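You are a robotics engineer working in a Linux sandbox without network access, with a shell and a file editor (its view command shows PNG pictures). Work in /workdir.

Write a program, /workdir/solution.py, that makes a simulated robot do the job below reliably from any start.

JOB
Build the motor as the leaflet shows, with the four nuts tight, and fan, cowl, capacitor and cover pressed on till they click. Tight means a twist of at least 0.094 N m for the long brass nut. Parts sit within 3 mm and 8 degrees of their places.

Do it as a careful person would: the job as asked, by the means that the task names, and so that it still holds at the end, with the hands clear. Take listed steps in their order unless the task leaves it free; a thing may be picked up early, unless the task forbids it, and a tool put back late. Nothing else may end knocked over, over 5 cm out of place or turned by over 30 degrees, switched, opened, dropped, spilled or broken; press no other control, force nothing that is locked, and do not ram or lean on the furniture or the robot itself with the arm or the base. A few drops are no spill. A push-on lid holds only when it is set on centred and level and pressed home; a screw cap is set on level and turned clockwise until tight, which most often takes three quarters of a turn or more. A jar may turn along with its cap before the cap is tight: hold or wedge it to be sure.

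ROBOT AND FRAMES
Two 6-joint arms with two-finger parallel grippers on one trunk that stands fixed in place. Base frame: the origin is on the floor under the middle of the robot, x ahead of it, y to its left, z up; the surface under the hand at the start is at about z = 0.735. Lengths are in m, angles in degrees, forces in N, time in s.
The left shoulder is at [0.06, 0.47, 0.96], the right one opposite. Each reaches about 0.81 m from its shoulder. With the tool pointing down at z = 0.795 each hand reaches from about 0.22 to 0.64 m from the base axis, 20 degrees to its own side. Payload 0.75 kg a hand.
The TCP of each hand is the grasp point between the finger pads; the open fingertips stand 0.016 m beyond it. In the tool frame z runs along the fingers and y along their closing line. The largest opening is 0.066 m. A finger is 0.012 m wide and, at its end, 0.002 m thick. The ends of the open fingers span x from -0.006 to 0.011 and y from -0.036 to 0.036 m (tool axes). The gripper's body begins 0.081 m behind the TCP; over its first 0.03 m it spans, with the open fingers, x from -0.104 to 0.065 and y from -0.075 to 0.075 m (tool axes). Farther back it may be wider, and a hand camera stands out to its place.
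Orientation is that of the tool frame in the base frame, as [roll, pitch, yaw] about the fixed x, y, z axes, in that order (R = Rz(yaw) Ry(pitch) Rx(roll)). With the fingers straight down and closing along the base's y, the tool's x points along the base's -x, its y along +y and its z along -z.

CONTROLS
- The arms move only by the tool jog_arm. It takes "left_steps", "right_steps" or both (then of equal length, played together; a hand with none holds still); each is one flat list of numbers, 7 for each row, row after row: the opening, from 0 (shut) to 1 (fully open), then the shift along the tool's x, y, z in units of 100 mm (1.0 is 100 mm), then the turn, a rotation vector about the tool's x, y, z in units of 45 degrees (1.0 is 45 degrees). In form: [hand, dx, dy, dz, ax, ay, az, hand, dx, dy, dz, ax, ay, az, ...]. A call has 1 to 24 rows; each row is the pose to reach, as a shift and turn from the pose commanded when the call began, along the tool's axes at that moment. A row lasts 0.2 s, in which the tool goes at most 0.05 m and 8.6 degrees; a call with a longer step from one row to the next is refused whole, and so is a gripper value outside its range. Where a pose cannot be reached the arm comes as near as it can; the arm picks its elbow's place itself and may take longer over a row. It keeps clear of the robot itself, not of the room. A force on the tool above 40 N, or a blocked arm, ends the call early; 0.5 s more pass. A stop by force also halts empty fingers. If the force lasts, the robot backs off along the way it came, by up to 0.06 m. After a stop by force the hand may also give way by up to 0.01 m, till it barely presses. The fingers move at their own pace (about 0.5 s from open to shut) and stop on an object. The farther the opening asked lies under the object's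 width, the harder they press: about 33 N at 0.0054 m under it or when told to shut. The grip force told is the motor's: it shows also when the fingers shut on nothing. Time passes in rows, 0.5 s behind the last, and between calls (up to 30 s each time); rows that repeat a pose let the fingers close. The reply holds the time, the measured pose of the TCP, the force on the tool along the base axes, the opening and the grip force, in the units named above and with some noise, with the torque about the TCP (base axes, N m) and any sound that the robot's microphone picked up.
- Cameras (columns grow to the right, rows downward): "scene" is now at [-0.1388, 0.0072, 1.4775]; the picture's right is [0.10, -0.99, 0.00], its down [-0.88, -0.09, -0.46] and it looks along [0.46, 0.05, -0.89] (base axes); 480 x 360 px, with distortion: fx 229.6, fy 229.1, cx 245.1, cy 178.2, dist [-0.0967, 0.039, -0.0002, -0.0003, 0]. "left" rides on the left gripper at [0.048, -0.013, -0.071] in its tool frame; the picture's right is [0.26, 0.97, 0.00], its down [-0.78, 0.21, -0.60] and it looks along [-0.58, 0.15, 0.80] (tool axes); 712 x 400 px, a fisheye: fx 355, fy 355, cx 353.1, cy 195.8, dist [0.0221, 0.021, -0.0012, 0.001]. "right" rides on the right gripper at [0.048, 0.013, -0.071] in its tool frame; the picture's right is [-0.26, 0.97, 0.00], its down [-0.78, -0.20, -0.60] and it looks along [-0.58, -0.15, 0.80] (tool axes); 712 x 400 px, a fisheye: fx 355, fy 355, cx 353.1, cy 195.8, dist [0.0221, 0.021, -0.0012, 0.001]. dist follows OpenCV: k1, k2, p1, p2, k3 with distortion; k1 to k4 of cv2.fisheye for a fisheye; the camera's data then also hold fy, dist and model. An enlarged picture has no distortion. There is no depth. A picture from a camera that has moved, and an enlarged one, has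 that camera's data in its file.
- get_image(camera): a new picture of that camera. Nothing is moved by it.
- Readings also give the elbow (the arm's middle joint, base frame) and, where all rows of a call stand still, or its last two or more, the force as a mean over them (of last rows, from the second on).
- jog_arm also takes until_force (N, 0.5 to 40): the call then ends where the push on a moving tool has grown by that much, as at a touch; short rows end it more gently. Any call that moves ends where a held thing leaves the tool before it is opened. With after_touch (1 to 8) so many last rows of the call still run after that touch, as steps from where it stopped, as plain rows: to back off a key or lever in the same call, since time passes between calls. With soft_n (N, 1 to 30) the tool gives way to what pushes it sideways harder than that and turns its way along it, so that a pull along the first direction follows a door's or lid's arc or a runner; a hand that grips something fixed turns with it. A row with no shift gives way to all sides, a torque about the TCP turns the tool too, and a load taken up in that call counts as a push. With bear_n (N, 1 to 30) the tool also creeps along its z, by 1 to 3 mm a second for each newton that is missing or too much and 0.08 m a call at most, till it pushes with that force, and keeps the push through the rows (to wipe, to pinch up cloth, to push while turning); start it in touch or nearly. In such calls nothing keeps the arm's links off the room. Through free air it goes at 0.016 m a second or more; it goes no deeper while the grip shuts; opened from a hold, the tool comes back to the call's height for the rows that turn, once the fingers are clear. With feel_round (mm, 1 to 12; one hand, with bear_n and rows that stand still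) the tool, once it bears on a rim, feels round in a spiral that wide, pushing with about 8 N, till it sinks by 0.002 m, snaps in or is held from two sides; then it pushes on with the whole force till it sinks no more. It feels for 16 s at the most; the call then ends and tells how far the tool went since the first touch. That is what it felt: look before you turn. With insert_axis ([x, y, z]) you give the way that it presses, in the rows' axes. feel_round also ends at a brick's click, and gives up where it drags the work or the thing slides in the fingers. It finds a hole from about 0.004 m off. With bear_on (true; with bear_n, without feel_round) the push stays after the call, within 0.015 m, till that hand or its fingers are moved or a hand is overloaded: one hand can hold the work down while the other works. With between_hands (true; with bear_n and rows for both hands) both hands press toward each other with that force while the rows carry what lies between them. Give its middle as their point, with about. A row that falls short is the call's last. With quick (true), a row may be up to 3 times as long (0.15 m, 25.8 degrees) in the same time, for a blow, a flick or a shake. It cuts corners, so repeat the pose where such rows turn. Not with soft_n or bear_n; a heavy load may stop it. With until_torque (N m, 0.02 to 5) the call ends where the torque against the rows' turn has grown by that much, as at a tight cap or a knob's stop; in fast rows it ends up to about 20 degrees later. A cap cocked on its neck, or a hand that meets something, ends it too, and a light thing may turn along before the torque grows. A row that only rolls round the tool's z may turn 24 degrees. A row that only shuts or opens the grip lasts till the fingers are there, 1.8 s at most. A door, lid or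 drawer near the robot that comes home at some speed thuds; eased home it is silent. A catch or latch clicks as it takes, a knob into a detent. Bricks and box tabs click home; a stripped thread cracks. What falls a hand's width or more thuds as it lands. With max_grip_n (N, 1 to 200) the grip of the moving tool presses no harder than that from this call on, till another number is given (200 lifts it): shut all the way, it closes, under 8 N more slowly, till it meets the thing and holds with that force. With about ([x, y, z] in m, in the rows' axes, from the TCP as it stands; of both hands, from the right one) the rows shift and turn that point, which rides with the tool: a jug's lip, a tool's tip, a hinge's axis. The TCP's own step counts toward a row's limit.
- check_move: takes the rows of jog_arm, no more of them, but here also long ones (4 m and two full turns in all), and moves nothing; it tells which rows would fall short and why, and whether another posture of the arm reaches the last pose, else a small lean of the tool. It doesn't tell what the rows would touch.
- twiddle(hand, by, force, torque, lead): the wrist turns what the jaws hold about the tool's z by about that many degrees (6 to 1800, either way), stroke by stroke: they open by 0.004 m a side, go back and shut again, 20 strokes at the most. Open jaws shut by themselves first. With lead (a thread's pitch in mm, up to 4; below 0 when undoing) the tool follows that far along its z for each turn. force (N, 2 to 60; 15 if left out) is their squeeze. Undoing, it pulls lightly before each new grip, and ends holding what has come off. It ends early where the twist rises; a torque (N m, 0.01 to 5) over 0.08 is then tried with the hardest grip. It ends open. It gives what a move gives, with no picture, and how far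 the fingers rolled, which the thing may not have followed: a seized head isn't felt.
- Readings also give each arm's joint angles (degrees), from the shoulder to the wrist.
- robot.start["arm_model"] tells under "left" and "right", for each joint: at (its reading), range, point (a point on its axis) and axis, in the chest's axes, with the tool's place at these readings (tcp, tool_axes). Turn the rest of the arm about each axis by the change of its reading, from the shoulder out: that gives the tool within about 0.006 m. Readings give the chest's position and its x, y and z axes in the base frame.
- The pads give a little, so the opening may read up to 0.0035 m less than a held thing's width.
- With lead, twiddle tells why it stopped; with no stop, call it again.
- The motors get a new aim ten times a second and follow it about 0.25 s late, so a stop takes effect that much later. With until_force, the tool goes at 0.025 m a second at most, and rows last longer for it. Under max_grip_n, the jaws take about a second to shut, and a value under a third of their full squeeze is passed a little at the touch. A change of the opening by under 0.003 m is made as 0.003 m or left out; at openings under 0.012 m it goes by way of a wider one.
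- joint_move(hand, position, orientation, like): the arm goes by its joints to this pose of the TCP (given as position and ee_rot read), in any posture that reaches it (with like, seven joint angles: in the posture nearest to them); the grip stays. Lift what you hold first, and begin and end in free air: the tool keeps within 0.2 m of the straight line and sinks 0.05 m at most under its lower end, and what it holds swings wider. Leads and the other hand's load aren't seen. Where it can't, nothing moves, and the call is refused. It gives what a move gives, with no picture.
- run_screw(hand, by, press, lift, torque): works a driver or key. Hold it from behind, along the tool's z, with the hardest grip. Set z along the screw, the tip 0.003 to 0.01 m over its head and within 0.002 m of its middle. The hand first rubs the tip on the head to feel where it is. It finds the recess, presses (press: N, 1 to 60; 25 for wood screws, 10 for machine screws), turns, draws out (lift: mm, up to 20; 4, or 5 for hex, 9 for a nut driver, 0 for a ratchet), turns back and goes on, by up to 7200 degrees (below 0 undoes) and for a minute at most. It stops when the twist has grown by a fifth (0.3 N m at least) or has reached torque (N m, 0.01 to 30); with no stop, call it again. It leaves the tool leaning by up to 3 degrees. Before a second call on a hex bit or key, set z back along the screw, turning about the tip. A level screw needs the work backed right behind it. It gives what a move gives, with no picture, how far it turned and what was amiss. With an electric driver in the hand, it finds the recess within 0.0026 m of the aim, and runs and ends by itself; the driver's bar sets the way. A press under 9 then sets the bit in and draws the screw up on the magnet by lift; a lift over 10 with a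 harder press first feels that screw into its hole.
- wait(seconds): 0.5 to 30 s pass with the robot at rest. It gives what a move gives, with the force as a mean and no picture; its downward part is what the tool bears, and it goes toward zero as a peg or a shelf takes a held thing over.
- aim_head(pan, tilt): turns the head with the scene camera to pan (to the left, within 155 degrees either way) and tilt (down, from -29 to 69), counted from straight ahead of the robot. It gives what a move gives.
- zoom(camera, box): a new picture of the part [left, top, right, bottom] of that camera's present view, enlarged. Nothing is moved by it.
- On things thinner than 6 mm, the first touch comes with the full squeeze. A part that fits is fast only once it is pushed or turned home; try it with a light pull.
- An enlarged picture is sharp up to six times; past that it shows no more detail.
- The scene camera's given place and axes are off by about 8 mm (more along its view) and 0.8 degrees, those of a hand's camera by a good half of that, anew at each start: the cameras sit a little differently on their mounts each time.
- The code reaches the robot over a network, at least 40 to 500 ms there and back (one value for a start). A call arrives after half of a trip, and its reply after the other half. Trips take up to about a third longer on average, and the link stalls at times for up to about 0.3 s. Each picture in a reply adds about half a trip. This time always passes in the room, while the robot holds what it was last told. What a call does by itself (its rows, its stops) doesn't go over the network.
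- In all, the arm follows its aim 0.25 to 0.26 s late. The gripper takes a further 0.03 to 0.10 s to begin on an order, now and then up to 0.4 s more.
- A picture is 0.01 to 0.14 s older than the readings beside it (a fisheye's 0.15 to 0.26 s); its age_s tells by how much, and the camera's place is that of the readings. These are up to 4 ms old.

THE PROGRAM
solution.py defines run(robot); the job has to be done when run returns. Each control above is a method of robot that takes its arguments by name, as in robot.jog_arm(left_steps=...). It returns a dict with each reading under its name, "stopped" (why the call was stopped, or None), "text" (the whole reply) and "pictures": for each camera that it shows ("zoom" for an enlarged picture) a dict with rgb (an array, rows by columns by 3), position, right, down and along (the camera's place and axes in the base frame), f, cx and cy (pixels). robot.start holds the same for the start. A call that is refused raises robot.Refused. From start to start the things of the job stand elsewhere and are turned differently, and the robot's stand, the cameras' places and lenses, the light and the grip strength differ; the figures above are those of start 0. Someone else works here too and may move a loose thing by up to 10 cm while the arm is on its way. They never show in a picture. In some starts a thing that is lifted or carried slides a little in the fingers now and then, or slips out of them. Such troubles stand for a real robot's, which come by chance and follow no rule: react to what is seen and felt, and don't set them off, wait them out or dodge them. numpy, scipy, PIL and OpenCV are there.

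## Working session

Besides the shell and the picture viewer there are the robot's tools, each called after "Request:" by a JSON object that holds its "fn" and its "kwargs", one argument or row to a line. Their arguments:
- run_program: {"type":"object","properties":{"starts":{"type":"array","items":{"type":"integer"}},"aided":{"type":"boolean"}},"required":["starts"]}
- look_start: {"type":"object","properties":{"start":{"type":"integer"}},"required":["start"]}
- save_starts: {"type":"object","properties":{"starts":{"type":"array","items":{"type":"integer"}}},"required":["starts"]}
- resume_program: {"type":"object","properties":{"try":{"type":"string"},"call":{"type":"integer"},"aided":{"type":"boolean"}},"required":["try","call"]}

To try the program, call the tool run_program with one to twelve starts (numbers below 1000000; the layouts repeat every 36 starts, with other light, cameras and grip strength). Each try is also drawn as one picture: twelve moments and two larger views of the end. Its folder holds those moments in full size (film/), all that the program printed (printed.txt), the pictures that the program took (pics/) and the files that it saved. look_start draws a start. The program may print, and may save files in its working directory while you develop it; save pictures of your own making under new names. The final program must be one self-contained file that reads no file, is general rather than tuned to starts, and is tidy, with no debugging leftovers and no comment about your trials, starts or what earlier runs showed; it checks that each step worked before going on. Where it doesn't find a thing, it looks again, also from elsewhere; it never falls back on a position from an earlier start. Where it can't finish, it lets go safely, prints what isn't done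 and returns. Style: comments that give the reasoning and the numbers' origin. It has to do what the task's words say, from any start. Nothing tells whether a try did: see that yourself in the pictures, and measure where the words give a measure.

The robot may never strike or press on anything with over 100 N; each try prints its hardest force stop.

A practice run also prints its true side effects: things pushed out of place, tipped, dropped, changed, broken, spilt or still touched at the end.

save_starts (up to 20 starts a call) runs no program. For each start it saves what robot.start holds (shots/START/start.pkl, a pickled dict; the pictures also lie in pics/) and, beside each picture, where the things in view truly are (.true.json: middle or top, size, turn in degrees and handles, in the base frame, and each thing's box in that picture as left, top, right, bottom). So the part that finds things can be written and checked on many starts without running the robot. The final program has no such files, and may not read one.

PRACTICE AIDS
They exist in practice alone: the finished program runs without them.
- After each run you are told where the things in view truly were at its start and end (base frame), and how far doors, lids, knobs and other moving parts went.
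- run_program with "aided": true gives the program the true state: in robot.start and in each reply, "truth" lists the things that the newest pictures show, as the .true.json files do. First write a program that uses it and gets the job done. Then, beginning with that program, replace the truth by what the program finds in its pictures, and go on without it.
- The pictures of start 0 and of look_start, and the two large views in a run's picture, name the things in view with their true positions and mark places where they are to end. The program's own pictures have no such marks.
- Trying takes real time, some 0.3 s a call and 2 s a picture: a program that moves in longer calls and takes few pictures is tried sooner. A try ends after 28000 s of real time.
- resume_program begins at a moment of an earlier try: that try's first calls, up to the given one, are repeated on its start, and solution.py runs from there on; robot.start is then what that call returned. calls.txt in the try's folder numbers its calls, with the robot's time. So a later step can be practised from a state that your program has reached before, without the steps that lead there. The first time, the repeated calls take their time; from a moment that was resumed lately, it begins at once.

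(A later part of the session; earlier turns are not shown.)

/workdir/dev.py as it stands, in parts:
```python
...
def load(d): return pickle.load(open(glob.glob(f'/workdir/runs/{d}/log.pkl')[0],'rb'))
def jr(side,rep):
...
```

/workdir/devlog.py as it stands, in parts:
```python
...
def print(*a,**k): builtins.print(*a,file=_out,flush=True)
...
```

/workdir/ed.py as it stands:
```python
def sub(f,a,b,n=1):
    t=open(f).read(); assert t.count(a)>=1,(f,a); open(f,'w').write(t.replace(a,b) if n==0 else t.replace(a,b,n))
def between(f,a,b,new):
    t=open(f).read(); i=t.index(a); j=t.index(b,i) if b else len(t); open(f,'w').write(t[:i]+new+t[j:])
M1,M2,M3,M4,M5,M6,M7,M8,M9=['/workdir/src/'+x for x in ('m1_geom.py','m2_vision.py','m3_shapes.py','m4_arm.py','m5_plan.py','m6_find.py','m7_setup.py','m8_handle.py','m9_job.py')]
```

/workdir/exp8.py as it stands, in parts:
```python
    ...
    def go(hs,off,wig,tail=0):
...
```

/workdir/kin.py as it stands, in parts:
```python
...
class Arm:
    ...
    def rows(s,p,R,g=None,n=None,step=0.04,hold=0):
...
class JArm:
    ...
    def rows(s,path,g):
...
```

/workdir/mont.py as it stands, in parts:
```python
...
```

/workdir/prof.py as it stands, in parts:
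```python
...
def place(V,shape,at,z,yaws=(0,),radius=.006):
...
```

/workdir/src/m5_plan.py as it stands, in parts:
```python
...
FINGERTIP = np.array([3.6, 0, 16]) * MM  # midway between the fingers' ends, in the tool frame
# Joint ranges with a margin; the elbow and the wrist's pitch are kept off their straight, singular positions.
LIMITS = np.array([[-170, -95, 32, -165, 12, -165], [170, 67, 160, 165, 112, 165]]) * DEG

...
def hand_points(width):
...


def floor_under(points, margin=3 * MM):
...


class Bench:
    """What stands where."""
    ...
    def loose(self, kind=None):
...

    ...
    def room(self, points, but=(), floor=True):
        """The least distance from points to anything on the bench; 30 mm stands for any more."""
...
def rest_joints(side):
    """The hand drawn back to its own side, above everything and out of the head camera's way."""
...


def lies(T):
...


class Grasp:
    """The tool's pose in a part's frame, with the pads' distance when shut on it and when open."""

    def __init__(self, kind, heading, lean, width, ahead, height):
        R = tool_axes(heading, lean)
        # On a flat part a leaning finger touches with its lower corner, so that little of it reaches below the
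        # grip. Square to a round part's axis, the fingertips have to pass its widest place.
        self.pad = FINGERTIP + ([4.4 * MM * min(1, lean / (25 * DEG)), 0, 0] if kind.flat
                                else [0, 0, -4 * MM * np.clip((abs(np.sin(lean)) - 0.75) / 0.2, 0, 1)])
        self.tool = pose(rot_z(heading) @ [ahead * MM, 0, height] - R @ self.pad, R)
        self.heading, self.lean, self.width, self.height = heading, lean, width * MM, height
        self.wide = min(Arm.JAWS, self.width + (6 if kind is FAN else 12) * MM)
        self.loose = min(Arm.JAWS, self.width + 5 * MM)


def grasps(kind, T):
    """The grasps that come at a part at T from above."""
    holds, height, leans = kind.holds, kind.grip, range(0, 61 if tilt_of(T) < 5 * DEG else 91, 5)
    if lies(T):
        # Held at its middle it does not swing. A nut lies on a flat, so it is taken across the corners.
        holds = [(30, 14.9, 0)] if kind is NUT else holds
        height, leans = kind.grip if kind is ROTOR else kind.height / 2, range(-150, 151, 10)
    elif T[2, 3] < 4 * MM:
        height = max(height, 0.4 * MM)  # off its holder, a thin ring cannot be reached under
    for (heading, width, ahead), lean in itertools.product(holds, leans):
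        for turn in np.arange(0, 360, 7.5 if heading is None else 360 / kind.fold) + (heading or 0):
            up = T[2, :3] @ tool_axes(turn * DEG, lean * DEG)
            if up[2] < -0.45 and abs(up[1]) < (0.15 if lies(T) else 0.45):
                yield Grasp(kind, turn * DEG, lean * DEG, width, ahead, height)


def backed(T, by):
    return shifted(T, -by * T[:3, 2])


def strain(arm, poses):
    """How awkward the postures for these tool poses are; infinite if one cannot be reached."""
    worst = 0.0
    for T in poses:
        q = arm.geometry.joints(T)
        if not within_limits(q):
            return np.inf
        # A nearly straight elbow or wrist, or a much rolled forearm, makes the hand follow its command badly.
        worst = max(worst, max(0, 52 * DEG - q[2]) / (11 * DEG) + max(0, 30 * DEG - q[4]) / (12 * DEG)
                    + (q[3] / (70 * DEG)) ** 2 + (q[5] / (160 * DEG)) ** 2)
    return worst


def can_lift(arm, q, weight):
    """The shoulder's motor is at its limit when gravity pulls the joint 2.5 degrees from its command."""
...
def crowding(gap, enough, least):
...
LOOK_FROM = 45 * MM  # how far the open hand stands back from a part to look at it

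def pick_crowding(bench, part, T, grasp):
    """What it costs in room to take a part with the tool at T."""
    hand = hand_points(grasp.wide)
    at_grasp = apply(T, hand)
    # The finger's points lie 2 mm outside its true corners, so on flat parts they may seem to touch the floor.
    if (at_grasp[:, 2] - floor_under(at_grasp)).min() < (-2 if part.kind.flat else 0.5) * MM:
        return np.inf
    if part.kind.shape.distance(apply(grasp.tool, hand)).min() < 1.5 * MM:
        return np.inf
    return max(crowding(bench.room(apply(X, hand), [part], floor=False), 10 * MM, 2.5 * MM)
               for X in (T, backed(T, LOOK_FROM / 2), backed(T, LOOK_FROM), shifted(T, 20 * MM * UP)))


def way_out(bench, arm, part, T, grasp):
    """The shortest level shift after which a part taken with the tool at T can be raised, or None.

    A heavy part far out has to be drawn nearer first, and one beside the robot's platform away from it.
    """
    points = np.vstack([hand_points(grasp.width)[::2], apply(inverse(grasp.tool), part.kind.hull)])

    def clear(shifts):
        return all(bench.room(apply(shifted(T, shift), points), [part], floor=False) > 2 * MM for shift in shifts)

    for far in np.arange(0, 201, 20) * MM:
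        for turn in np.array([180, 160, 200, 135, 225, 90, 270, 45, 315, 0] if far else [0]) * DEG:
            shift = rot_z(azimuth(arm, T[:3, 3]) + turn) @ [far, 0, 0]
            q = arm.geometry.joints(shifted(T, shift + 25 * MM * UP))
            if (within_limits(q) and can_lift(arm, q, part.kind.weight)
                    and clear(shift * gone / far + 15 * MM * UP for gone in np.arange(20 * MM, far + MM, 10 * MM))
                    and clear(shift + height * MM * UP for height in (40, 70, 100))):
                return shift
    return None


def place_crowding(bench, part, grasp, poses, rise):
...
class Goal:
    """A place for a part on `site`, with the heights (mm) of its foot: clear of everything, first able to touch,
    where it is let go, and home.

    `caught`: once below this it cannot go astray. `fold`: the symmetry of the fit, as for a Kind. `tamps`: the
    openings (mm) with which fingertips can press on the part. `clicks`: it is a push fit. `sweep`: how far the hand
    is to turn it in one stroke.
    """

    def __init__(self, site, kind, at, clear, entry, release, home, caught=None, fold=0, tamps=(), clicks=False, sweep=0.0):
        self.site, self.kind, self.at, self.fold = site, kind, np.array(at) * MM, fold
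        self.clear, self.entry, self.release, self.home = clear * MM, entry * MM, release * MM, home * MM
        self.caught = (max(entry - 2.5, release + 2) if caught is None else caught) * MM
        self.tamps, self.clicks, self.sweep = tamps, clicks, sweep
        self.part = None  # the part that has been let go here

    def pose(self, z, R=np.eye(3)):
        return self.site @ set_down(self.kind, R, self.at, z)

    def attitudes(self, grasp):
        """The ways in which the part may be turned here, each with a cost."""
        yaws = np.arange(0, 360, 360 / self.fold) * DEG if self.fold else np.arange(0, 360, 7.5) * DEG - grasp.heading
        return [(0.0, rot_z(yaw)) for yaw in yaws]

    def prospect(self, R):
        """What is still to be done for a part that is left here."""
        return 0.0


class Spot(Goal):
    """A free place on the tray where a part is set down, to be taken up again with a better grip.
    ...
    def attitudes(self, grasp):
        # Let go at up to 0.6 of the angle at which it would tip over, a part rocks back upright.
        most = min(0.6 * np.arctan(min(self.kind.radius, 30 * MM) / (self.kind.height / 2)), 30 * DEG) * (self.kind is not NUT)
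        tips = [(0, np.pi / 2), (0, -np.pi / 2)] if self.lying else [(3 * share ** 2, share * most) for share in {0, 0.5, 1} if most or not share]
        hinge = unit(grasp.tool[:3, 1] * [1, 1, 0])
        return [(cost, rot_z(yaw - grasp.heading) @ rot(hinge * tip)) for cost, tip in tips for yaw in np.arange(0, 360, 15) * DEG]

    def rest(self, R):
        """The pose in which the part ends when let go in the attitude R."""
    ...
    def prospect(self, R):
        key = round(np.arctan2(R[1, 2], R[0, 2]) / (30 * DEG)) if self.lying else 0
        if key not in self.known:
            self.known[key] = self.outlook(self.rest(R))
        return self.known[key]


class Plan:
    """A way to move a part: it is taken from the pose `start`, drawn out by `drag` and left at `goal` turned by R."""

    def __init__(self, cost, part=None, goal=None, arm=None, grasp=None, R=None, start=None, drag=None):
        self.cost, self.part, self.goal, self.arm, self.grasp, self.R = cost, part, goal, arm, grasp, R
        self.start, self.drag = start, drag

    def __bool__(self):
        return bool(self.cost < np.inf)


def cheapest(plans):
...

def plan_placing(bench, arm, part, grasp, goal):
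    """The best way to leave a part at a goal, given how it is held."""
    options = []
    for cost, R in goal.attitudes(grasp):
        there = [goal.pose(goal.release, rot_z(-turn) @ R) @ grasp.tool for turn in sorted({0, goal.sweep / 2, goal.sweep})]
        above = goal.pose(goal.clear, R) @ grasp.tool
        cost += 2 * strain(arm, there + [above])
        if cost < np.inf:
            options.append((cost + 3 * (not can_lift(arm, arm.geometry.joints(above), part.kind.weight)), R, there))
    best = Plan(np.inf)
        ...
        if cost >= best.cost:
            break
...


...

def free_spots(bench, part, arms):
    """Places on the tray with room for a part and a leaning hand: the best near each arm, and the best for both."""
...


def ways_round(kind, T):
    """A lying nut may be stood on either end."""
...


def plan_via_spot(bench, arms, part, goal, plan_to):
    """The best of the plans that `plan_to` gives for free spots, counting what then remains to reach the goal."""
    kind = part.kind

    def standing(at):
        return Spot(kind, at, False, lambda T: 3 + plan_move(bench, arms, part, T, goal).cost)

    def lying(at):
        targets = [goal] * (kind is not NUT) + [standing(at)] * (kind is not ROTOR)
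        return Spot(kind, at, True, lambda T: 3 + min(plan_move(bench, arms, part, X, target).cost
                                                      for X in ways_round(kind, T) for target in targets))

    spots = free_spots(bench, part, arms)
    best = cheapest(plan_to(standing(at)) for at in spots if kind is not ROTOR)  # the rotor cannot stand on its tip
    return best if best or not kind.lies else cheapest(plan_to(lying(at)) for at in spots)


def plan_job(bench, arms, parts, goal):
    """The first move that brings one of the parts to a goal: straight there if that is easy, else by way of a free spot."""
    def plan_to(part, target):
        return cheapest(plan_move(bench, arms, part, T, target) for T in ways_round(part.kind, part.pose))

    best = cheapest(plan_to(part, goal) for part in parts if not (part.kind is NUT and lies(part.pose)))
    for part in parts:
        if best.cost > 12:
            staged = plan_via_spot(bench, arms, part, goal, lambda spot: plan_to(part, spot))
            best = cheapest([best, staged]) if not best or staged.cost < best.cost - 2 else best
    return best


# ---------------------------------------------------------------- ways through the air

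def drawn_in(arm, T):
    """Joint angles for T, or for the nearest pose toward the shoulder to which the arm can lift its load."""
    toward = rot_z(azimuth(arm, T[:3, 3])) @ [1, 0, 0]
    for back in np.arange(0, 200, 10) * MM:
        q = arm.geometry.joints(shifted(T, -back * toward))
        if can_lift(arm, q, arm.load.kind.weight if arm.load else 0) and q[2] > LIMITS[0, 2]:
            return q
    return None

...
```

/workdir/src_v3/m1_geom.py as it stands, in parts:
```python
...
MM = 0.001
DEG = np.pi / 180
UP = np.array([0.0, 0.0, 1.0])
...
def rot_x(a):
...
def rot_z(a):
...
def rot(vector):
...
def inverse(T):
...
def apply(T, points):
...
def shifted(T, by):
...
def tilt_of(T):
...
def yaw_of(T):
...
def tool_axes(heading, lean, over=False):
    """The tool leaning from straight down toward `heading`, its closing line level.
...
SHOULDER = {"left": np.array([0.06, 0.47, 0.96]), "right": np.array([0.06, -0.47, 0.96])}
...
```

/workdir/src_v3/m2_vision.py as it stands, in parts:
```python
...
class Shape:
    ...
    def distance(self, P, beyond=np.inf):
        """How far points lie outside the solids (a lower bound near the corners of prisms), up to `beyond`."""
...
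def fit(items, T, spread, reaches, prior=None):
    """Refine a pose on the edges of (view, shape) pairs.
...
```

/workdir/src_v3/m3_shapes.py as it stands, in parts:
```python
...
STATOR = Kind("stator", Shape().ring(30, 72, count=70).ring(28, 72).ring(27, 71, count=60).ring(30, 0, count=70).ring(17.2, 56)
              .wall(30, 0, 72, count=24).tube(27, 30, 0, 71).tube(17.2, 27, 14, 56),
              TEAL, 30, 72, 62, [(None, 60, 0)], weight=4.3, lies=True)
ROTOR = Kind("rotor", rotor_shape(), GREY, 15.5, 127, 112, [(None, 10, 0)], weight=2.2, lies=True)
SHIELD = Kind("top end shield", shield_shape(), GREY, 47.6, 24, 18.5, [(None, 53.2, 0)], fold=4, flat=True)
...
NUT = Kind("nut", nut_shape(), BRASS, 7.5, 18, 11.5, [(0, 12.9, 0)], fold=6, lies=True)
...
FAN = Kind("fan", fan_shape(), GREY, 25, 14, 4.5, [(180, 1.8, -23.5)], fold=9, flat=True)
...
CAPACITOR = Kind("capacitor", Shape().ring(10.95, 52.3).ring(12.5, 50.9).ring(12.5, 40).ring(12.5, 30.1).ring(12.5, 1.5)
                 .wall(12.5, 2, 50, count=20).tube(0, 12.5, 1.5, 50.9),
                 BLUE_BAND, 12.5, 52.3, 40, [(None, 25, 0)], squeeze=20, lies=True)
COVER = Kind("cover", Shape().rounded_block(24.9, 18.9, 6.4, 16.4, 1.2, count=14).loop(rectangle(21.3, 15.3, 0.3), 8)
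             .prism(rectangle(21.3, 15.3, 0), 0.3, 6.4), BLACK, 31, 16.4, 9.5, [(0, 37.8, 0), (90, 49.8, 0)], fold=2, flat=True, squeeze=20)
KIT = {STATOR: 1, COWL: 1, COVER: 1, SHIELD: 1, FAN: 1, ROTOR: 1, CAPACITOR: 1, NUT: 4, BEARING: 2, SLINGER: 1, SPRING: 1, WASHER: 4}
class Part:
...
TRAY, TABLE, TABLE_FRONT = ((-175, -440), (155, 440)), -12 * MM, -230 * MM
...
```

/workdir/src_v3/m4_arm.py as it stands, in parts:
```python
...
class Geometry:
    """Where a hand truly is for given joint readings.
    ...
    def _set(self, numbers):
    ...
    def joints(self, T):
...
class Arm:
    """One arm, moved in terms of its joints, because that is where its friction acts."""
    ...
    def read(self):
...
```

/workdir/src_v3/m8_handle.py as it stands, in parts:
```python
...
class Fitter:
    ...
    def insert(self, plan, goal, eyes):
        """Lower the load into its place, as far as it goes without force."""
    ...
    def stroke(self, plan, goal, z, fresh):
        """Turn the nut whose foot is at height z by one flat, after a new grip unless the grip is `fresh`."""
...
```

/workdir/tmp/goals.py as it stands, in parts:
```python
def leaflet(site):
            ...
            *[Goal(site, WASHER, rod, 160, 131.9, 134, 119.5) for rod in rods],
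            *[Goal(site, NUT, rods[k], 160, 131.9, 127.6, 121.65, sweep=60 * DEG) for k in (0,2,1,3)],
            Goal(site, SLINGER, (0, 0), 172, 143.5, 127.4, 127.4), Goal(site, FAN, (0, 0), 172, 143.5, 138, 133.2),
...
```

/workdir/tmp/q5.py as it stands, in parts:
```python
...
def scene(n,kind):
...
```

```bash
cd /workdir; cat > tmp/q6.py <<'E'
import sys; sys.path.insert(0,'/workdir')
from dev import *
for d in ('011_start0','010_start4','012_start4','012_start9','013_start4'):
    L=pickle.load(open(f'runs/{d}/log.pkl','rb')); log=L[0] if isinstance(L,tuple) else L
    if d.startswith('011'): print([ (j['range']) for j in log[0][2]['arm_model']['left']['joints']] if 'joints' in log[0][2]['arm_model']['left'] else log[0][2]['arm_model']['left'])
    Q=np.array([jr('left',r) for m,k,r in log if 'left_joint angles' in r])/DEG
    print(d,'max q1',Q[:,1].max(),'min q2',Q[:,2].min(),'min q4',Q[:,4].min())
    for i,(m,k,r) in enumerate(log):
        if 'out of reach' in r['text'] or r.get('stopped'):
            print('  ',i,jr('left',r)/DEG,r['left_position'],r['left_contact_force'],r['left_gripper_width'],np.array(k.get('left_steps',[0]*7)[-7:]))
E
python3 tmp/q6.py; cat exp6.py | head -40
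```

```text
{'at': [60.12, 13.62, 0.0, 71.3, 0.06, 96.42, 59.88], 'range': [[-175.0, 175.0], [-104.0, 70.0], [0.0, 0.0], [2.0, 178.0], [-175.0, 175.0], [-105.0, 126.0], [-175.0, 175.0]], 'point': [[0.06, 0.47, -0.048], [0.06, 0.47, 0.0], [0.06, 0.47, 0.0], [0.124, 0.3586, 0.2775], [0.2233, 0.1858, 0.2952], [0.2729, 0.0995, 0.3041], [0.2716, 0.1015, 0.1994]], 'axis': [[0.0, 0.0, -1.0], [0.867, 0.4982, 0.0], [0.0, 0.0, 0.0], [0.867, 0.4982, 0.0], [-0.4963, 0.8636, -0.0885], [0.8671, 0.4981, -0.0011], [0.0126, -0.0198, 0.9997]], 'slides': [False, False, False, False, False, False, False], 'tcp': [0.2705, 0.1034, 0.1044], 'tool_axes': [[-0.9999, 0.0034, 0.0118], [0.0036, 0.9998, 0.0197], [-0.0118, 0.0198, -0.9997]]}
011_start0 max q1 71.4 min q2 25.8 min q4 34.2
   48 [ 8.  56.3 30.3 -0.  61.5  0.5] [0.7412, 0.5655, 0.9254] [-1.9, -0.4, -4.7] 0.0592 [ 0.   -0.43  0.06 -0.06 -0.02 -0.3  -0.01]
   57 [ 7.9 59.8 31.7  0.2 47.6 -0.2] [0.7731, 0.5697, 0.9005] [0.3, -0.4, -5.4] 0.0592 [ 0.   -0.58  0.01 -0.18 -0.01 -0.37 -0.01]
   66 [ 7.9 63.6 31.2 -0.  42.  -0.1] [0.784, 0.5705, 0.8692] [-3.7, -0.7, -5.0] 0.0593 [ 0.   -0.77  0.01 -0.45  0.   -0.32 -0.  ]
   75 [ 7.9 69.3 25.8  0.1 36.7  0.2] [0.8021, 0.5739, 0.8505] [-9.2, -0.9, -6.0] 0.0592 [ 0.   -1.22  0.04 -0.72 -0.01 -0.49  0.01]
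   77 [ 7.9 71.3 27.8  0.1 35.2  0.1] [0.7955, 0.5728, 0.8126] [1.2, -0.3, -3.6] 0.0592 [ 0.    0.11 -0.    0.07  0.    0.02  0.  ]
010_start4 max q1 62.900000000000006 min q2 34.2 min q4 27.2
   203 [-24.9  62.5  38.9 -38.4  50.3  45.8] [0.6448, 0.0932, 0.8435] [-6.2, 4.3, -4.7] 0.0592 [ 0.   -1.33 -0.26 -1.33  0.03  0.03  0.02]
012_start4 max q1 46.6 min q2 46.4 min q4 13.8
012_start9 max q1 29.999999999999996 min q2 64.7 min q4 86.6
013_start4 max q1 46.0 min q2 44.0 min q4 46.2
def main(robot):
    link=Link(robot); A={s:Arm(link,s,np.eye(4)) for s in SHOULDER}
    for s,arm in A.items():
        q=rest_joints(s); T=forward(s,q)
        link.call('joint_move',hand=s,position=[float(x) for x in T[:3,3]],orientation=[float(x) for x in Rotation.from_matrix(T[:3,:3]).as_euler('xyz',degrees=True)]); arm.aim=q
    seed=int(robot.start['left_position'][0]*1e4); rng=np.random.default_rng(seed); s=('left','right')[seed%2]; arm=A[s]; m=1 if s=='left' else -1
    point=PAD; E={}
    def wrist(miss):
        q=arm.q; J=jacobian(s,q); T=forward(s,q); Jp=J[:3]+np.cross(J[3:].T,T[:3,:3]@point).T
        d=np.zeros(6); d[3:]=np.linalg.solve(np.vstack([Jp[:2,3:],J[5,3:]]).T@np.vstack([Jp[:2,3:],J[5,3:]])+1e-4*np.eye(3),np.vstack([Jp[:2,3:],J[5,3:]]).T@np.r_[miss[:2],0]); return d
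    for trial in range(8):
        while True:
            r=rng.uniform(.53,.68); az=m*rng.uniform(-25,15)*DEG; T=pose(SHOULDER[s]+[r*np.cos(az),r*np.sin(az),rng.uniform(-.06,-.03)],tool_axes(az+rng.uniform(-45,45)*DEG,rng.uniform(0,45)*DEG))
            if T[0,3]<.62 and strain(arm,[T,shifted(T,[0,0,.04])])<1.5: break
            az=m*rng.uniform(25,45)*DEG; T=pose(SHOULDER[s]+[r*np.cos(az),r*np.sin(az),rng.uniform(-.16,-.03)],tool_axes(az+rng.uniform(-45,45)*DEG,rng.uniform(0,45)*DEG))
            if T[2,3]>.88 and strain(arm,[T,shifted(T,[0,0,.04])])<1.5: break
        target=apply(T,point); Rz=rot_z(-arm.geometry.joints(T)[0]); now=lambda: apply(arm.tool,point)
        for method in 'AB':
            arm.swing(arm.geometry.joints(shifted(T,np.r_[rng.uniform(-5,5,2),40]*MM))); out=[]
            if method=='B':
                arm.follow(arm.line(shifted(T,[0,0,.006]),10*MM),hold=1); out.append(now()-target-[0,0,.006])
                for k in range(3):
                    d=wrist(target-now()); arm.send([arm.aim+d]*2); out.append(now()-target-[0,0,.006])
                arm.nudge([0,0,(target-now())[2]+.002]); out.append(now()-target-[0,0,.002])
                d=wrist(target-now()); arm.send([arm.aim+d]*2); out.append(now()-target-[0,0,.002])
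            else:
                o=Rz.T@[1,0,0]; aside=Rz.T@[0,1,0]
                rad=max((-.3,-.15,0,.15,.3),key=lambda k:(lambda d:min(abs(d[1])/.1,abs(d[2])/.08,1)-.5*abs(k))(arm.joint_step(-(UP+k*o)*MM)/DEG))
                slant=UP+rad*o+.15*aside
                arm.follow(arm.line(shifted(T,.026*slant),15*MM)); arm.follow(arm.line(shifted(T,.016*slant),4*MM),hold=1); out.append(now()-target-.016*slant)
                for left in (.011,.007,.004,.002,0):
                    arm.nudge(target+left*slant-now()); out.append(now()-target-left*slant)
            arm.nudge([0,0,-.002]); arm.nudge([0,0,-.002]); out.append(now()-target+[0,0,.004-.002*(method=='B')])
            E.setdefault(method,[]).append(np.array(out)@Rz.T/MM); robot.note('trial',method=method,e=E[method][-1],q=arm.q)
    for k,v in E.items():
        v=np.sqrt(np.mean(np.square(v),0)); print(k,'radial',v[:,0].round(1),'side',v[:,1].round(1),'up',v[:,2].round(1))
```

```bash
cd /workdir; python3 - <<'E'
import sys; sys.path.insert(0,'/workdir')
from ed import *
sub(M5,'[[-170, -95, 32, -165, 12, -165], [170, 67, 160, 165, 112, 165]]','[[-170, -95, 26, -165, 10, -165], [170, 70, 160, 165, 112, 165]]')
E
cat > tmp/q7.py <<'E'
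exec(open('tmp/q5.py').read().split('for n,kind in')[0])
def who(b,P,part):
    o=[(sh.distance(apply(inverse(T),P)).min(),nm,sh.distance(apply(inverse(T),P)).argmin()) for (sh,T),nm in zip(b.fixed,('base','fix','plat','leaf'))]+[(p.kind.shape.distance(apply(inverse(p.pose),P)).min(),p.kind.name[:4]+'F'*p.fitted,p.kind.shape.distance(apply(inverse(p.pose),P)).argmin()) for p in b.parts if p is not part]
    return min(o)
for n,kind in ((12,COVER),(10,CAPACITOR),(2,SHIELD),(6,STATOR),(9,STATOR),(5,CAPACITOR)):
    b,A,g=scene(n,kind); p=b.loose(kind)[0]; rows=[]
    for arm in A:
        for gr in grasps(kind,p.pose):
            T=p.pose@gr.tool
            if strain(arm,[T])==np.inf: continue
            hand=hand_points(gr.wide); w=[who(b,apply(X,hand),p) for X in (T,backed(T,.045),shifted(T,.03*UP))]; at=apply(T,hand)
            rows.append((-w[0][0],'%s%.0f/%.0f'%(arm.side[0],gr.lean/DEG,np.degrees(np.arctan2(T[1,2],T[0,2]))),(arm.geometry.joints(T)/DEG).round(),' '.join('%.0f %s %s'%(x[0]/MM,x[1],(hand[x[2]]/MM).round()) for x in w),'floor %.0f'%((at[:,2]-floor_under(at)).min()/MM)))
    print(n,kind.name,len(rows))
    for r in sorted(rows,key=lambda r:r[0])[:5]: print('   ',*r[1:])
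E
python3 tmp/q7.py
```

```text
12 cover 4
    r45/60 [ 32.  68.  42.  36.  35. -52.] -8 capa [ 23. -46. -44.] -4 nutF [-11.  75. -86.] -4 nutF [   6.   75. -111.] floor 7
    r50/60 [ 31.  66.  49.  50.  29. -66.] -11 capa [ 23. -46. -44.] -4 nutF [-28.  75. -86.] -4 nutF [  -6.   75. -111.] floor 7
    r60/60 [  30.   65.   57.   85.   26. -102.] -11 capa [ 22. -44. -40.] -5 capa [  8. -37.  -8.] -4 nutF [ -22.   75. -106.] floor 3
    r55/60 [ 31.  65.  54.  67.  26. -83.] -11 capa [ 23. -46. -44.] -5 capa [ 14. -37.  -8.] -4 nutF [ -17.   75. -111.] floor 7
10 capacitor 34
    l60/-67 [-28.  67.  47. -72.  36.  91.] 10 top F [ -22.  -75. -101.] 20 nutF [-28. -75. -81.] 10 top F [  6. -75. -81.] floor 27
    l55/-67 [-28.  68.  43. -59.  37.  78.] 10 top F [ -11.  -75. -101.] 13 nutF [-28. -75. -81.] 10 top F [ 11. -75. -81.] floor 33
    l50/-67 [-29.  69.  38. -47.  41.  66.] 10 top F [  0. -75. -96.] 12 nutF [-22. -75. -81.] 10 top F [ 22. -75. -81.] floor 34
    l40/-52 [-33.  68.  35. -19.  41.  29.] -0 washF [  28.  -69. -111.] -4 nutF [ 22. -69. -81.] 2 cowlF [  28.  -75. -111.] floor 35
    l60/-52 [-32.  61.  60. -88.  18.  99.] -1 base [   0.  -69. -111.] -4 nutF [-22. -69. -81.] -5 nutF [   0.  -69. -111.] floor 27
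2 top end shield 5
    l75/-47 [-33.  69.  47. -59.  14.  48.] 10 statF [  28.  -75. -111.] -1 base [   6.  -75. -111.] 11 statF [  28.  -75. -111.] floor 8
    l70/-40 [-35.  70.  41. -12.  19.  -1.] 10 base [  35.  -35. -145.] -0 statF [ 28. -75. -91.] 10 base [  35.  -35. -145.] floor 17
    l80/-45 [ -33.   68.   52. -100.   11.   89.] 5 nut [ 28.  75. -81.] -2 base [ -11.  -75. -111.] 5 statF [  28.  -75. -111.] floor -1
    l75/-30 [-38.  69.  45.  27.  14. -43.] 0 statF [  35.  -35. -145.] -2 base [ 22. -75. -86.] 3 base [  35.  -18. -145.] floor 15
    l85/-19 [ -42.   70.   48.   86.   20. -104.] -12 rotoF [  35.  -35. -162.] -11 rotoF [  35.  -35. -111.] -2 rotoF [  35.  -35. -162.] floor 0
6 stator 2
    l75/-35 [-37.  70.  36.   5.  17. -18.] 24 base [  28.  -69. -111.] 4 base [ 28. -69. -91.] 30 base [  28.  -63. -111.] floor 48
    l75/-44 [-35.  70.  37. -28.  17.  17.] 19 base [  28.  -75. -111.] 13 base [ 28. -75. -86.] 26 base [  28.  -75. -111.] floor 44
9 stator 8
    l55/-38 [-33.  68.  38. -12.  20.  14.] 41 top  [ 65. -12. -68.] 55 base [  3. -41.   4.] 58 base [  6. -75. -81.] floor 55
    l55/-45 [-31.  70.  34. -29.  25.  35.] 41 top  [ 65. -23. -68.] 59 base [ -5. -39.   6.] 57 base [ 16. -49. -16.] floor 55
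    l55/-30 [-35.  68.  38.  12.  20. -14.] 36 base [ 22. -60. -40.] 49 base [  9. -42.   1.] 45 base [ 11. -75. -81.] floor 55
    l60/-38 [-33.  67.  44. -24.  11.  26.] 34 top  [ 65.   6. -68.] 48 top  [ 65.   0. -68.] 55 base [ 17. -51. -20.] floor 49
    l60/-30 [-35.  67.  44.  24.  11. -26.] 34 top  [ 65.  17. -68.] 48 top  [ 65.  17. -68.] 44 base [  6. -75. -81.] floor 49
5 capacitor 4
    r140/0 [ 28.  69.  44. -49.  29.  74.] 20 base [ 65.  23. -94.] 23 base [ 65.  23. -79.] 33 base [  65.   17. -105.] floor 4
    r150/-2 [ 30.  69.  51. -82.  27. 107.] 13 base [  65.   23. -105.] 13 base [ 65.  23. -73.] 24 base [ 65.  17. -84.] floor -13
    r-140/0 [  29.   69.   46.  -51.   28. -104.] 8 base [-104.  -24. -101.] 10 base [-104.  -24.  -84.] 10 base [-104.  -24.  -84.] floor -20
    r-150/-2 [ 30.  70.  52. -84.  27. -71.] 7 base [ -94.  -24. -135.] 3 base [-104.  -24. -126.] 5 base [-104.  -24. -118.] floor -44
```

```bash
cd /workdir; cat > tmp/e2.py <<'E'
import sys; sys.path.insert(0,'/workdir')
from ed import *
between(M5,'class Grasp:','def backed(','''class Grasp:
    """The tool's pose in a part's frame, with the pads' distance when shut on it and when open.

    `twist` turns the part's frame as it rests into its frame as it is held.
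    """

    def __init__(self, kind, heading, lean, width, ahead, height, twist=np.eye(4), cost=0.0):
        R = tool_axes(heading, lean)
        if kind.flat:  # a leaning finger touches with its lower corner, so that little of it reaches below the grip
            self.pad = FINGERTIP + [4.4 * MM * min(1, lean / (25 * DEG)), 0, 0]
        else:  # square to a round part's axis, the fingertips have to pass its widest place
            self.pad = FINGERTIP - UP * (4 if width < 40 * MM else 1.5) * MM * np.clip((abs(np.sin(lean)) - 0.75) / 0.2, 0, 1)
        self.tool = pose(rot_z(heading) @ [ahead, 0, height] - R @ self.pad, R)
        self.heading, self.lean, self.width, self.height, self.twist, self.cost = heading, lean, width, height, twist, cost
        self.style = (lean, width, ahead, height)
        self.wide = min(Arm.JAWS, width + (6 if kind is FAN else 12) * MM)
        self.loose = min(Arm.JAWS, width + 5 * MM)


def grasps(kind, T, makeshift):
    """The grasps that come at a part at T from above: the usual ones, or else makeshifts for a part in a bad place."""
    holds, heights, twists = kind.holds, [kind.grip], [np.eye(4)]
    leans = np.arange(0, 61 if tilt_of(T) < 5 * DEG else 91, 2.5 if makeshift else 5)
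    if lies(T):
        leans = np.arange(-150, 151, 5 if makeshift else 10)
        if kind is not ROTOR:  # held near its middle, it does not swing
            heights = [0.65 * kind.height, 0.5 * kind.height][:1 + makeshift]
        if kind is NUT:  # it lies on a flat, so it is taken across the corners; and either end may be the top
            holds, twists = [(30, 14.9, 0)], [np.eye(4), pose([0, 0, kind.height], rot_x(np.pi))]
    elif kind is NUT and T[2, 3] < TABLE / 2 and makeshift:  # on the table it may stand close to the tray's edge
        heights = [15 * MM]
    elif T[2, 3] < 4 * MM:  # off its holder, a thin ring cannot be reached under
        heights = [max(kind.grip, 0.4 * MM)]
    if makeshift and not lies(T):
        if kind in (COVER, NUT):  # the jaws square it up as they shut
            twists = [pose(R=rot_z(angle * DEG)) for angle in (-20, -10, 0, 10, 20)]
        elif not kind.fold or kind is SHIELD:  # friction holds it by a chord on the near side, up to 14 degrees off
            holds = [(None, width * np.cos(angle), -width / 2 * np.sin(angle)) for _, width, _ in holds for angle in np.array([0, 7, 14]) * DEG]
    for (heading, width, ahead), lean, twist in itertools.product(holds, leans * DEG, twists):
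        for turn in (np.arange(0, 360, 7.5 if heading is None else 360 / kind.fold) + (heading or 0)) * DEG:
            up = T[2, :3] @ twist[:3, :3] @ tool_axes(turn, lean)
            if up[2] < -0.45 and abs(up[1]) < (0.15 if lies(T) else 0.45):
                cost = (max(np.arccos(min(-up[2], 1)), 0 if lies(T) else lean) / (30 * DEG)) ** 2
                cost += makeshift * (1 + (3 * abs(yaw_of(twist)) if twist[2, 2] > 0 else 0) + (30 * -ahead / width if heading is None else 0))
                yield from (Grasp(kind, turn, lean, width * MM, ahead * MM, height, twist, cost) for height in heights)


''')
sub(M5,'''        # A nearly straight elbow or wrist, or a much rolled forearm, makes the hand follow its command badly.
        worst = max(worst, max(0, 52 * DEG - q[2]) / (11 * DEG) + max(0, 30 * DEG - q[4]) / (12 * DEG)
                    + (q[3] / (70 * DEG)) ** 2 + (q[5] / (160 * DEG)) ** 2)''','''        # The hand follows its command badly near the shoulder's stop, with a nearly straight elbow or wrist, and
        # with a much rolled forearm.
        _, shoulder, elbow, roll, pitch, spin = q / DEG
        worst = max(worst, max(0, shoulder - 67) / 2 + max(0, 52 - elbow) / 11 + max(0, 34 - elbow) / 6
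                    + max(0, 30 - pitch) / 12 + (roll / 70) ** 2 + (spin / 160) ** 2)''')
between(M5,'def pick_crowding(','def way_out(','''def approach(bench, arm, part, T, grasp):
    """The cost of getting the open hand round a part to T, and whether it has to come straight down for that."""
    hand = hand_points(grasp.wide)
    at_grasp = apply(T, hand)
    # The finger's points lie 2 mm outside its true corners, so on flat parts they may seem to touch the floor.
    if ((at_grasp[:, 2] - floor_under(at_grasp)).min() < (-2 if part.kind.flat else 0.5) * MM
            or part.kind.shape.distance(apply(grasp.tool, hand)).min() < 1.5 * MM):
        return np.inf, False

    def cramp(poses):
        return max(crowding(bench.room(apply(X, hand), [part], floor=False), 10 * MM, 2.5 * MM) + strain(arm, [X]) for X in poses)

    there = cramp([T, shifted(T, 15 * MM * UP)])
    if there == np.inf:
        return there, False
    return min((max(there, cramp([backed(T, LOOK_FROM / 2), backed(T, LOOK_FROM)])), False),
               (max(there, cramp([shifted(T, 30 * MM * UP)])) + 2.5, True))


''')
sub(M5,'''        return [(cost, rot_z(yaw - grasp.heading) @ rot(hinge * tip)) for cost, tip in tips for yaw in np.arange(0, 360, 15) * DEG]''',
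'''        return [(cost, rot_z(yaw - grasp.heading) @ rot(hinge * tip)) for cost, tip in tips
                for yaw in np.arange(0, 360, 30 if self.lying else 15) * DEG]''')
sub(M5,"round(np.arctan2(R[1, 2], R[0, 2]) / (30 * DEG)) if","round(np.arctan2(R[1, 2], R[0, 2]) / (30 * DEG)) % 12 if")
between(M5,'class Plan:','    def __bool__','''class Plan:
    """A way to move a part: it is taken (`from_above`, or along the fingers), drawn out by `drag` and left at `goal`
    in the attitude R."""

    def __init__(self, cost, part=None, goal=None, arm=None, grasp=None, R=None, from_above=False, drag=None):
        self.cost, self.part, self.goal, self.arm, self.grasp, self.R = cost, part, goal, arm, grasp, R
        self.from_above, self.drag = from_above, drag

''')
between(M5,'def plan_placing(','def free_spots(','''def plan_placing(bench, arm, part, grasp, goal, sweep=0.0):
    """The best way to leave a part at a goal, given how it is held; there it is to be turned clockwise by `sweep`."""
    options = []
    for cost, R in goal.attitudes(grasp):
        heights = [goal.release] + [goal.home] * (sweep > 0)
        there = [goal.pose(z, rot_z(-turn) @ R) @ grasp.tool for turn in sorted({0, sweep / 2, sweep}) for z in heights]
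        above = goal.pose(goal.clear, R) @ grasp.tool
        cost += 2 * strain(arm, there + [above])
        if cost < np.inf:
            options.append((cost + 3 * (not can_lift(arm, arm.geometry.joints(above), part.kind.weight)), R, there))
    best = Plan(np.inf)
    for cost, R, there in sorted(options, key=lambda option: option[0]):
        if cost >= best.cost:
            break
        cost += place_crowding(bench, part, grasp, there, goal.clear - goal.release)
        if cost < best.cost:
            best = cheapest([best, Plan(cost + goal.prospect(R), part, goal, arm, grasp, R)])
    return best


def plan_touch(bench, arms, goal, sweep=0.0):
    """The best way to get at the part that has been left at a goal."""
    kind, best = goal.kind, Plan(np.inf)
    heading, width, ahead = kind.holds[0]
    for lean, arm in itertools.product(np.arange(0, 61, 5) * DEG, arms):
        grasp = Grasp(kind, (heading or 0) * DEG, lean, width * MM, ahead * MM, kind.grip, cost=(lean / (30 * DEG)) ** 2)
        if grasp.cost < best.cost:
            plan = plan_placing(bench, arm, goal.part, grasp, goal, sweep)
            plan.cost += grasp.cost
            best = cheapest([best, plan])
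    return best


def plan_move(bench, arms, part, start, goal, makeshift=False):
    """The best way to take a part from the pose `start` to a goal in one go."""
    options, placings, best = [], {}, Plan(np.inf)
    for grasp in grasps(part.kind, start, makeshift):
        T = start @ grasp.twist @ grasp.tool
        options += [(grasp.cost + strain(arm, [T]), arm, grasp, T) for arm in arms]
    for least, arm, grasp, T in sorted(options, key=lambda option: option[0]):
        # Grasps that differ only by a turn which the goal allows are set down alike.
        key = (arm, grasp.style, round(grasp.heading / DEG, 1) % (360 / goal.fold) if goal.fold else 0)
        if least + (placings[key].cost if key in placings else 0) >= best.cost:
            continue
        cost, from_above = approach(bench, arm, part, T, grasp)
        if cost + grasp.cost >= best.cost:
            continue
        if key not in placings:
            placings[key] = plan_placing(bench, arm, part, grasp, goal)
        placing = placings[key]
        cost += grasp.cost + placing.cost
        drag = way_out(bench, arm, part, T, grasp) if cost < best.cost else None
        if drag is not None:
            R = placing.R @ rot_z(placing.grasp.heading - grasp.heading)
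            best = cheapest([best, Plan(cost + np.linalg.norm(drag) / (60 * MM), part, goal, arm, grasp, R, from_above, drag)])
    return best


''')
between(M5,'def ways_round(','# ---------------------------------------------------------------- ways through the air','''def plan_via_spot(bench, arms, part, goal, plan_to):
    """The best of the plans that `plan_to` gives for free spots, counting what then remains to reach the goal."""
    def onward(T):
        return 3 + (plan_move(bench, arms, part, T, goal).cost if goal else 0)

    def standing(at):
        return Spot(part.kind, at, False, onward)

    def lying(at):
        def outlook(T):
            cost = onward(T)
            return cost if cost < np.inf or not stands else 3 + plan_move(bench, arms, part, T, standing(at)).cost
        return Spot(part.kind, at, True, outlook)

    spots, stands = free_spots(bench, part, arms), part.kind is not ROTOR  # the rotor cannot stand on its tip
    best = cheapest(plan_to(standing(at)) for at in spots if stands)
    for at in spots:
        if part.kind.lies and not best:
            best = plan_to(lying(at))
    return best


def plan_part(bench, arms, part, goal, good_enough):
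    """The first move that brings a part to a goal: straight there if that is easy, else by way of a free spot."""
    best = Plan(np.inf)
    for makeshift in (False, True):
        def plan_to(target):
            return plan_move(bench, arms, part, part.pose, target, makeshift)

        if goal and best.cost > good_enough:
            best = cheapest([best, plan_to(goal)])
        if best.cost > good_enough:
            staged = plan_via_spot(bench, arms, part, goal, plan_to)
            best = staged if staged.cost < best.cost - 1 else best
        good_enough += 6
    return best


def plan_job(bench, arms, parts, goal):
    """The first move toward getting one of the parts to a goal, be it to clear a neighbour out of the way."""
    best = cheapest(plan_move(bench, arms, part, part.pose, goal) for part in parts)
    for part in parts:
        if best.cost > 12:
            best = cheapest([best, plan_part(bench, arms, part, goal, 12)])
    for part, other in itertools.product(parts, bench.loose()):
        if not best and other is not part and np.linalg.norm(other.middle - part.middle) < 0.15:
            bench.parts.remove(other)
            helps = plan_part(bench, arms, part, goal, 30)
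            bench.parts.append(other)
            if helps:
                best = plan_part(bench, arms, other, None, 12)
    return best


''')
sub(M5,'''`clicks`: it is a push fit. `sweep`: how far the hand
    is to turn it in one stroke.''','''`clicks`: it is a push fit.''')
sub(M5,", clicks=False, sweep=0.0):",", clicks=False):")
sub(M5,"self.tamps, self.clicks, self.sweep = tamps, clicks, sweep","self.tamps, self.clicks = tamps, clicks")
sub('tmp/goals.py',', sweep=60 * DEG','')
E
python3 tmp/e2.py; cat > plant3.py <<'E'
from dev import *
exec(open('tmp/goals.py').read())
class FakeArm(Arm):
    q=None
    def __init__(s,side,stand): s.side=side; s.geometry=Geometry(side,stand); s.q=rest_joints(side); s.load=None
KK={k.name:k for k in KIT}
def tag(pl):
    T=pl.goal.pose(0,pl.R)@pl.grasp.tool
    return f" {pl.arm.side[0]}{pl.grasp.lean/DEG:.0f}/{np.degrees(np.arctan2(-T[0,1],T[1,1])):.0f}:{pl.cost:.0f}"+(f" drag{np.linalg.norm(pl.drag)/MM:.0f}" if pl.drag is not None and pl.drag.any() else '')+'^'*pl.from_above+(' ah%.0f'%(pl.grasp.style[2]/MM) if pl.grasp.style[2] and pl.part.kind is not FAN else '')
for n in map(int,sys.argv[1:]):
    seed,n=divmod(n,100); rng=np.random.default_rng(seed*100+n)
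    M,L=pickle.load(open(f'tmp/lay{n}.pkl','rb')); b=Bench(pose(-M)); A=[FakeArm(s,pose(-M)) for s in SHOULDER]
    if seed:
        for a in A: a.geometry._set(np.r_[rng.normal(0,1.8*DEG,6),np.zeros(12)])
    b.parts=[Part(KK[k],T) for k,T in L]
    if n==3:
        for p in b.parts:
            if p.kind is ROTOR: p.pose=pose([-.026,.277,0])
    out=[]; t0=time.time()
    for g in leaflet(b.base):
        k=g.kind; t1=time.time(); s=k.name[:4]; show=False
        if not b.loose(k): continue
        for step in range(4):
            pl=plan_job(b,A,b.loose(k),g)
            if not pl: s+=' NONE'; pl.part=b.loose(k)[0]; show=True; break
            s+=tag(pl); show|=pl.cost>7
            if pl.goal is g: break
            show=True; s+=(' '+pl.part.kind.name[:4])*(pl.part.kind is not k)+(' LIE' if pl.goal.lying else ' STAND%.0f'%(tilt_of(pl.R)/DEG))+str((pl.goal.at/MM).astype(int)); pl.part.pose=pl.goal.rest(pl.R)
        pl.part.pose=g.pose(g.home); pl.part.fitted=True; g.part=pl.part
        if k is NUT:
            t=plan_touch(b,A,g,60*DEG); s+=' turn'+(tag(t) if t else ' NONE'); show|=t.cost>6
        if time.time()-t1>6: s+=' (%.0fs)'%(time.time()-t1)
        if show: out.append(s)
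    print(n,M[:2],'%.0fs'%(time.time()-t0),' | '.join(out),flush=True)
E
(python3 plant3.py 0 2 3 4 5 6 > tmp/p1.txt 2>&1 &  python3 plant3.py 8 9 10 11 12 13 > tmp/p2.txt 2>&1; wait); cat tmp/p1.txt tmp/p2.txt
```

```text
0 [0.39 0.05] 24s 
2 [0.49 0.05] 28s top  l75/-120:19^ STAND15[ 10 180] l20/-23:1 (10s)
3 [0.44 0.1 ] 29s nut r7/60:5 STAND0[-130  -80] l0/-45:0 turn l0/-15:0 (8s) | nut r20/60:6 STAND0[-130  -80] l10/-45:0 turn l10/-15:0
4 [0.54 0.  ] 29s stat l50/0:11 drag60 | nut r48/60:8 turn r40/68:3 | capa r15/60:4 STAND0[-130    0] l20/-60:1 (9s)
5 [ 0.54 -0.05] 25s top  l50/-75:8 | nut r48/15:8 turn r35/68:2 | capa r140/90:18 LIE[-130   40] l-60/82:4
6 [0.49 0.  ] 43s stat l72/0:18 drag100 ah-4 (20s) | capa r35/75:7 STAND8[-130    0] l10/-75:0 (7s)
8 [0.44 0.  ] 14s 
9 [ 0.54 -0.05] 27s stat l50/-45:17 drag100 ah-7 | top  l50/-15:9 | capa r50/-15:14 STAND0[-130   40] l30/-45:1
10 [0.49 0.05] 18s nut l50/-98:8 turn l30/-15:2 | capa l50/-120:8
11 [0.44 0.05] 42s nut r-110/120:8 LIE[-130  -60] r-70/-75:4 turn l20/-22:1 (7s) | cove r30/60:7 STAND15[-130  -60] r15/90:1 (9s) | capa r0/60:3 STAND0[-130  -60] l5/-83:0 (12s)
12 [ 0.49 -0.05] 35s cove r30/60:5 capa STAND8[-130   40] r55/-60:15 STAND15[-130  -40] r15/90:1 (14s)
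13 [ 0.49 -0.05] 20s stat l50/-90:9 | nut NONE turn r20/68:1
```

```bash
cd /workdir; python3 - <<'E'
import sys; sys.path.insert(0,'/workdir')
from ed import *
sub(M5,'''    # The finger's points lie 2 mm outside its true corners, so on flat parts they may seem to touch the floor.
    if ((at_grasp[:, 2] - floor_under(at_grasp)).min() < (-2 if part.kind.flat else 0.5) * MM
''','''    # The finger's points lie 2 mm outside its true corners, so they may seem to touch the floor.
    if ((at_grasp[:, 2] - floor_under(at_grasp)).min() < (-2 if part.kind.flat else 0.5 - 2.5 * np.sin(tilt_of(T))) * MM
''')
E
rm -rf /tmp/mc; mkdir -p /tmp/mc; cp -r src /tmp/mc/; (python3 plant3.py 13 102 104 105 106 109 110 112 113 202 204 205 206 209 210 212 213 > tmp/p1.txt 2>&1 &  python3 plant3.py 100 103 108 111 302 304 305 306 309 310 312 313 402 405 406 409 > tmp/p2.txt 2>&1; wait); cat tmp/p1.txt tmp/p2.txt
```

```text
13 [ 0.49 -0.05] 19s stat l50/-90:9
2 [0.49 0.05] 22s top  l70/-120:16 STAND15[ 10 180] l20/-68:1
4 [0.54 0.  ] 29s stat l50/0:11 drag60 | nut r48/15:8 turn r40/68:3 | capa r15/60:4 STAND0[-130    0] l20/-60:1 (9s)
5 [ 0.54 -0.05] 26s top  l50/-75:9 | nut r48/68:7 turn r35/68:2 | capa r135/90:17 LIE[-130   40] l-60/98:5
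6 [0.49 0.  ] 31s stat l72/-0:17 drag120 (6s) | nut r50/-7:8 turn r30/68:1 | capa r35/45:6 STAND8[-130    0] l15/-67:0 (8s)
9 [ 0.54 -0.05] 28s stat l50/-45:18 drag140 ah-7 | top  l50/-15:9 | capa r50/-15:14 STAND0[-130   40] l30/-45:1
10 [0.49 0.05] 19s nut l50/-67:8 turn l35/-15:2 | capa l50/-120:8
12 [ 0.49 -0.05] 35s cove r30/60:5 capa STAND8[-130   40] r55/-60:15 STAND15[-130  -40] r15/90:1 (14s)
13 [ 0.49 -0.05] 18s stat l50/-90:9
2 [0.49 0.05] 24s top  l78/60:22^ STAND15[ 10 180] l20/-68:1
4 [0.54 0.  ] 31s stat l50/0:12 drag80 | nut r48/60:8 turn r40/68:2 | capa r15/60:4 STAND0[-130    0] l25/-45:1 (9s)
5 [ 0.54 -0.05] 27s top  l50/-75:9 | capa r140/90:17 LIE[-130   40] l-60/98:5
6 [0.49 0.  ] 27s stat l75/0:17 drag120 | capa r35/75:7 STAND8[-130    0] l15/-67:0 (6s)
9 [ 0.54 -0.05] 23s stat l60/-90:17 drag100 | top  l50/-15:9 | capa r55/-15:15 STAND0[-130   40] l25/-45:1
10 [0.49 0.05] 18s nut l50/7:8 turn l30/-15:2 | capa l50/-120:8
12 [ 0.49 -0.05] 23s cove NONE | capa r60/-8:10
13 [ 0.49 -0.05] 18s stat l50/-90:9
0 [0.39 0.05] 22s 
3 [0.44 0.1 ] 23s nut r20/60:6 STAND0[-130  -80] l10/-45:0 turn l10/-22:0
8 [0.44 0.  ] 14s 
11 [0.44 0.05] 43s nut r-110/120:8 LIE[-130  -60] r-70/-75:4 turn l20/-22:1 (7s) | cove r25/30:6 STAND15[ -10 -300] r15/90:1 (9s) | capa r0/60:3 STAND0[-130  -60] l5/-83:0 (13s)
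2 [0.49 0.05] 28s top  l75/-120:19^ STAND15[ 10 180] l20/-68:1 (9s)
4 [0.54 0.  ] 30s stat l50/0:11 drag60 | nut r48/60:8 turn r45/68:3 | capa r20/60:4 STAND0[-130    0] l20/-60:1 (9s)
5 [ 0.54 -0.05] 26s top  l50/-75:8 | nut r48/15:8 turn r35/68:2 | capa r140/90:18 LIE[-130   40] l-60/98:5
6 [0.49 0.  ] 42s stat l75/-90:20 drag120^ (18s) | capa r35/75:6 STAND8[-130    0] l10/-75:0 (7s)
9 [ 0.54 -0.05] 25s stat l60/-90:17 drag100 | top  l50/-15:9 | capa r50/-15:14 STAND0[-130   40] l30/-45:1
10 [0.49 0.05] 19s nut l50/-75:8 turn l35/-15:2 | capa l50/-120:8
12 [ 0.49 -0.05] 39s cove r30/30:5 capa STAND0[-130   40] r55/-60:15 STAND15[-130  -40] r15/90:1 (17s)
13 [ 0.49 -0.05] 18s stat l50/-90:9
2 [0.49 0.05] 23s top  NONE
5 [ 0.54 -0.05] 26s top  l50/-75:8 | nut r48/68:8 turn r35/68:2 | capa r140/90:18 LIE[-130   40] l-60/82:4
6 [0.49 0.  ] 36s stat l78/0:18 drag100 (13s) | capa r35/30:7 STAND8[-130    0] l10/-75:0 (7s)
9 [ 0.54 -0.05] 25s stat l60/-90:19 drag100 | top  l50/-15:9 | capa r50/-15:13 STAND0[-130   40] l30/-45:1
```

```bash
cd /workdir; grep -l "not where" runs/*/out.txt runs/*/printed.txt 2>/dev/null; for f in $(grep -l "not where" runs/*/out.txt); do grep -B8 "Traceback" $f | cut -c1-160 | head -12; done; ls runs/016_start7; head -c 1500 runs/016_start7/calls.txt
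```

```text
calls.txt
film
film.png
log.pkl
out.txt
pics
printed.txt
solution.py
1 2.0 s joint_move
2 3.5 s wait
3 4.6 s jog_arm
4 6.0 s wait
5 6.5 s zoom
6 8.1 s jog_arm
7 9.6 s wait
8 10.0 s zoom
9 11.6 s jog_arm
10 13.8 s joint_move
11 15.2 s wait
12 16.3 s jog_arm
13 17.7 s wait
14 18.2 s zoom
15 19.8 s jog_arm
16 21.2 s wait
17 21.7 s zoom
18 23.3 s jog_arm
19 28.1 s jog_arm
20 28.5 s zoom
21 31.7 s jog_arm
22 32.2 s zoom
23 35.9 s jog_arm
24 36.4 s zoom
25 41.4 s jog_arm
26 41.8 s zoom
27 44.9 s jog_arm
28 45.3 s zoom
29 48.8 s jog_arm
30 49.3 s zoom
31 54.5 s jog_arm
32 58.5 s jog_arm
33 59.0 s zoom
34 62.0 s jog_arm
35 62.4 s zoom
36 66.0 s jog_arm
37 66.6 s zoom
38 71.8 s jog_arm
39 72.2 s zoom
40 75.5 s jog_arm
41 75.9 s zoom
42 79.3 s jog_arm
43 79.7 s zoom
44 84.1 s jog_arm
45 85.5 s wait
46 88.5 s jog_arm
47 93.5 s jog_arm
48 94.0 s zoom
49 96.1 s jog_arm
50 97.5 s jog_arm
51 99.4 s jog_arm
52 101.8 s jog_arm
53 104.0 s jog_arm
54 105.8 s jog_arm
55 107.9 s jog_arm
56 110.6 s jog_arm
57 112.4 s jog_arm
58 115.4 s jog_arm
59 120.9 s jog_arm
60 121.3 s zoom
61 122.0 s zoom
62 123.7 s jog_arm
63 125.9 s jog_arm
64 128.2 s jog_arm
65 129.8 s jog_arm
66 131.7 s jog_arm
67 134.2 s jog_arm
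68 135.7 s jog_arm
69 137.7 s jog_arm
70 140.1 s jog_arm
71 141.6 s jog_arm
72 143.5 s jog_arm
73 145.9 s jog_arm
74 146.3 s zoom
75 146.9 s zoom
76 149.1 s jog_arm
77 151.0 s jog_arm
78 153.4 s jog_arm
79 155.0 s jog_arm
80 157.1 s jog_arm
81 159.4 s jog_arm
82 159.9 s zoom
83 160.5 s zoom
84 162.4 s jog_arm
85 163.8 s wait
86 165.8 s jog_arm
87 166.2 s zoom
88 1
```

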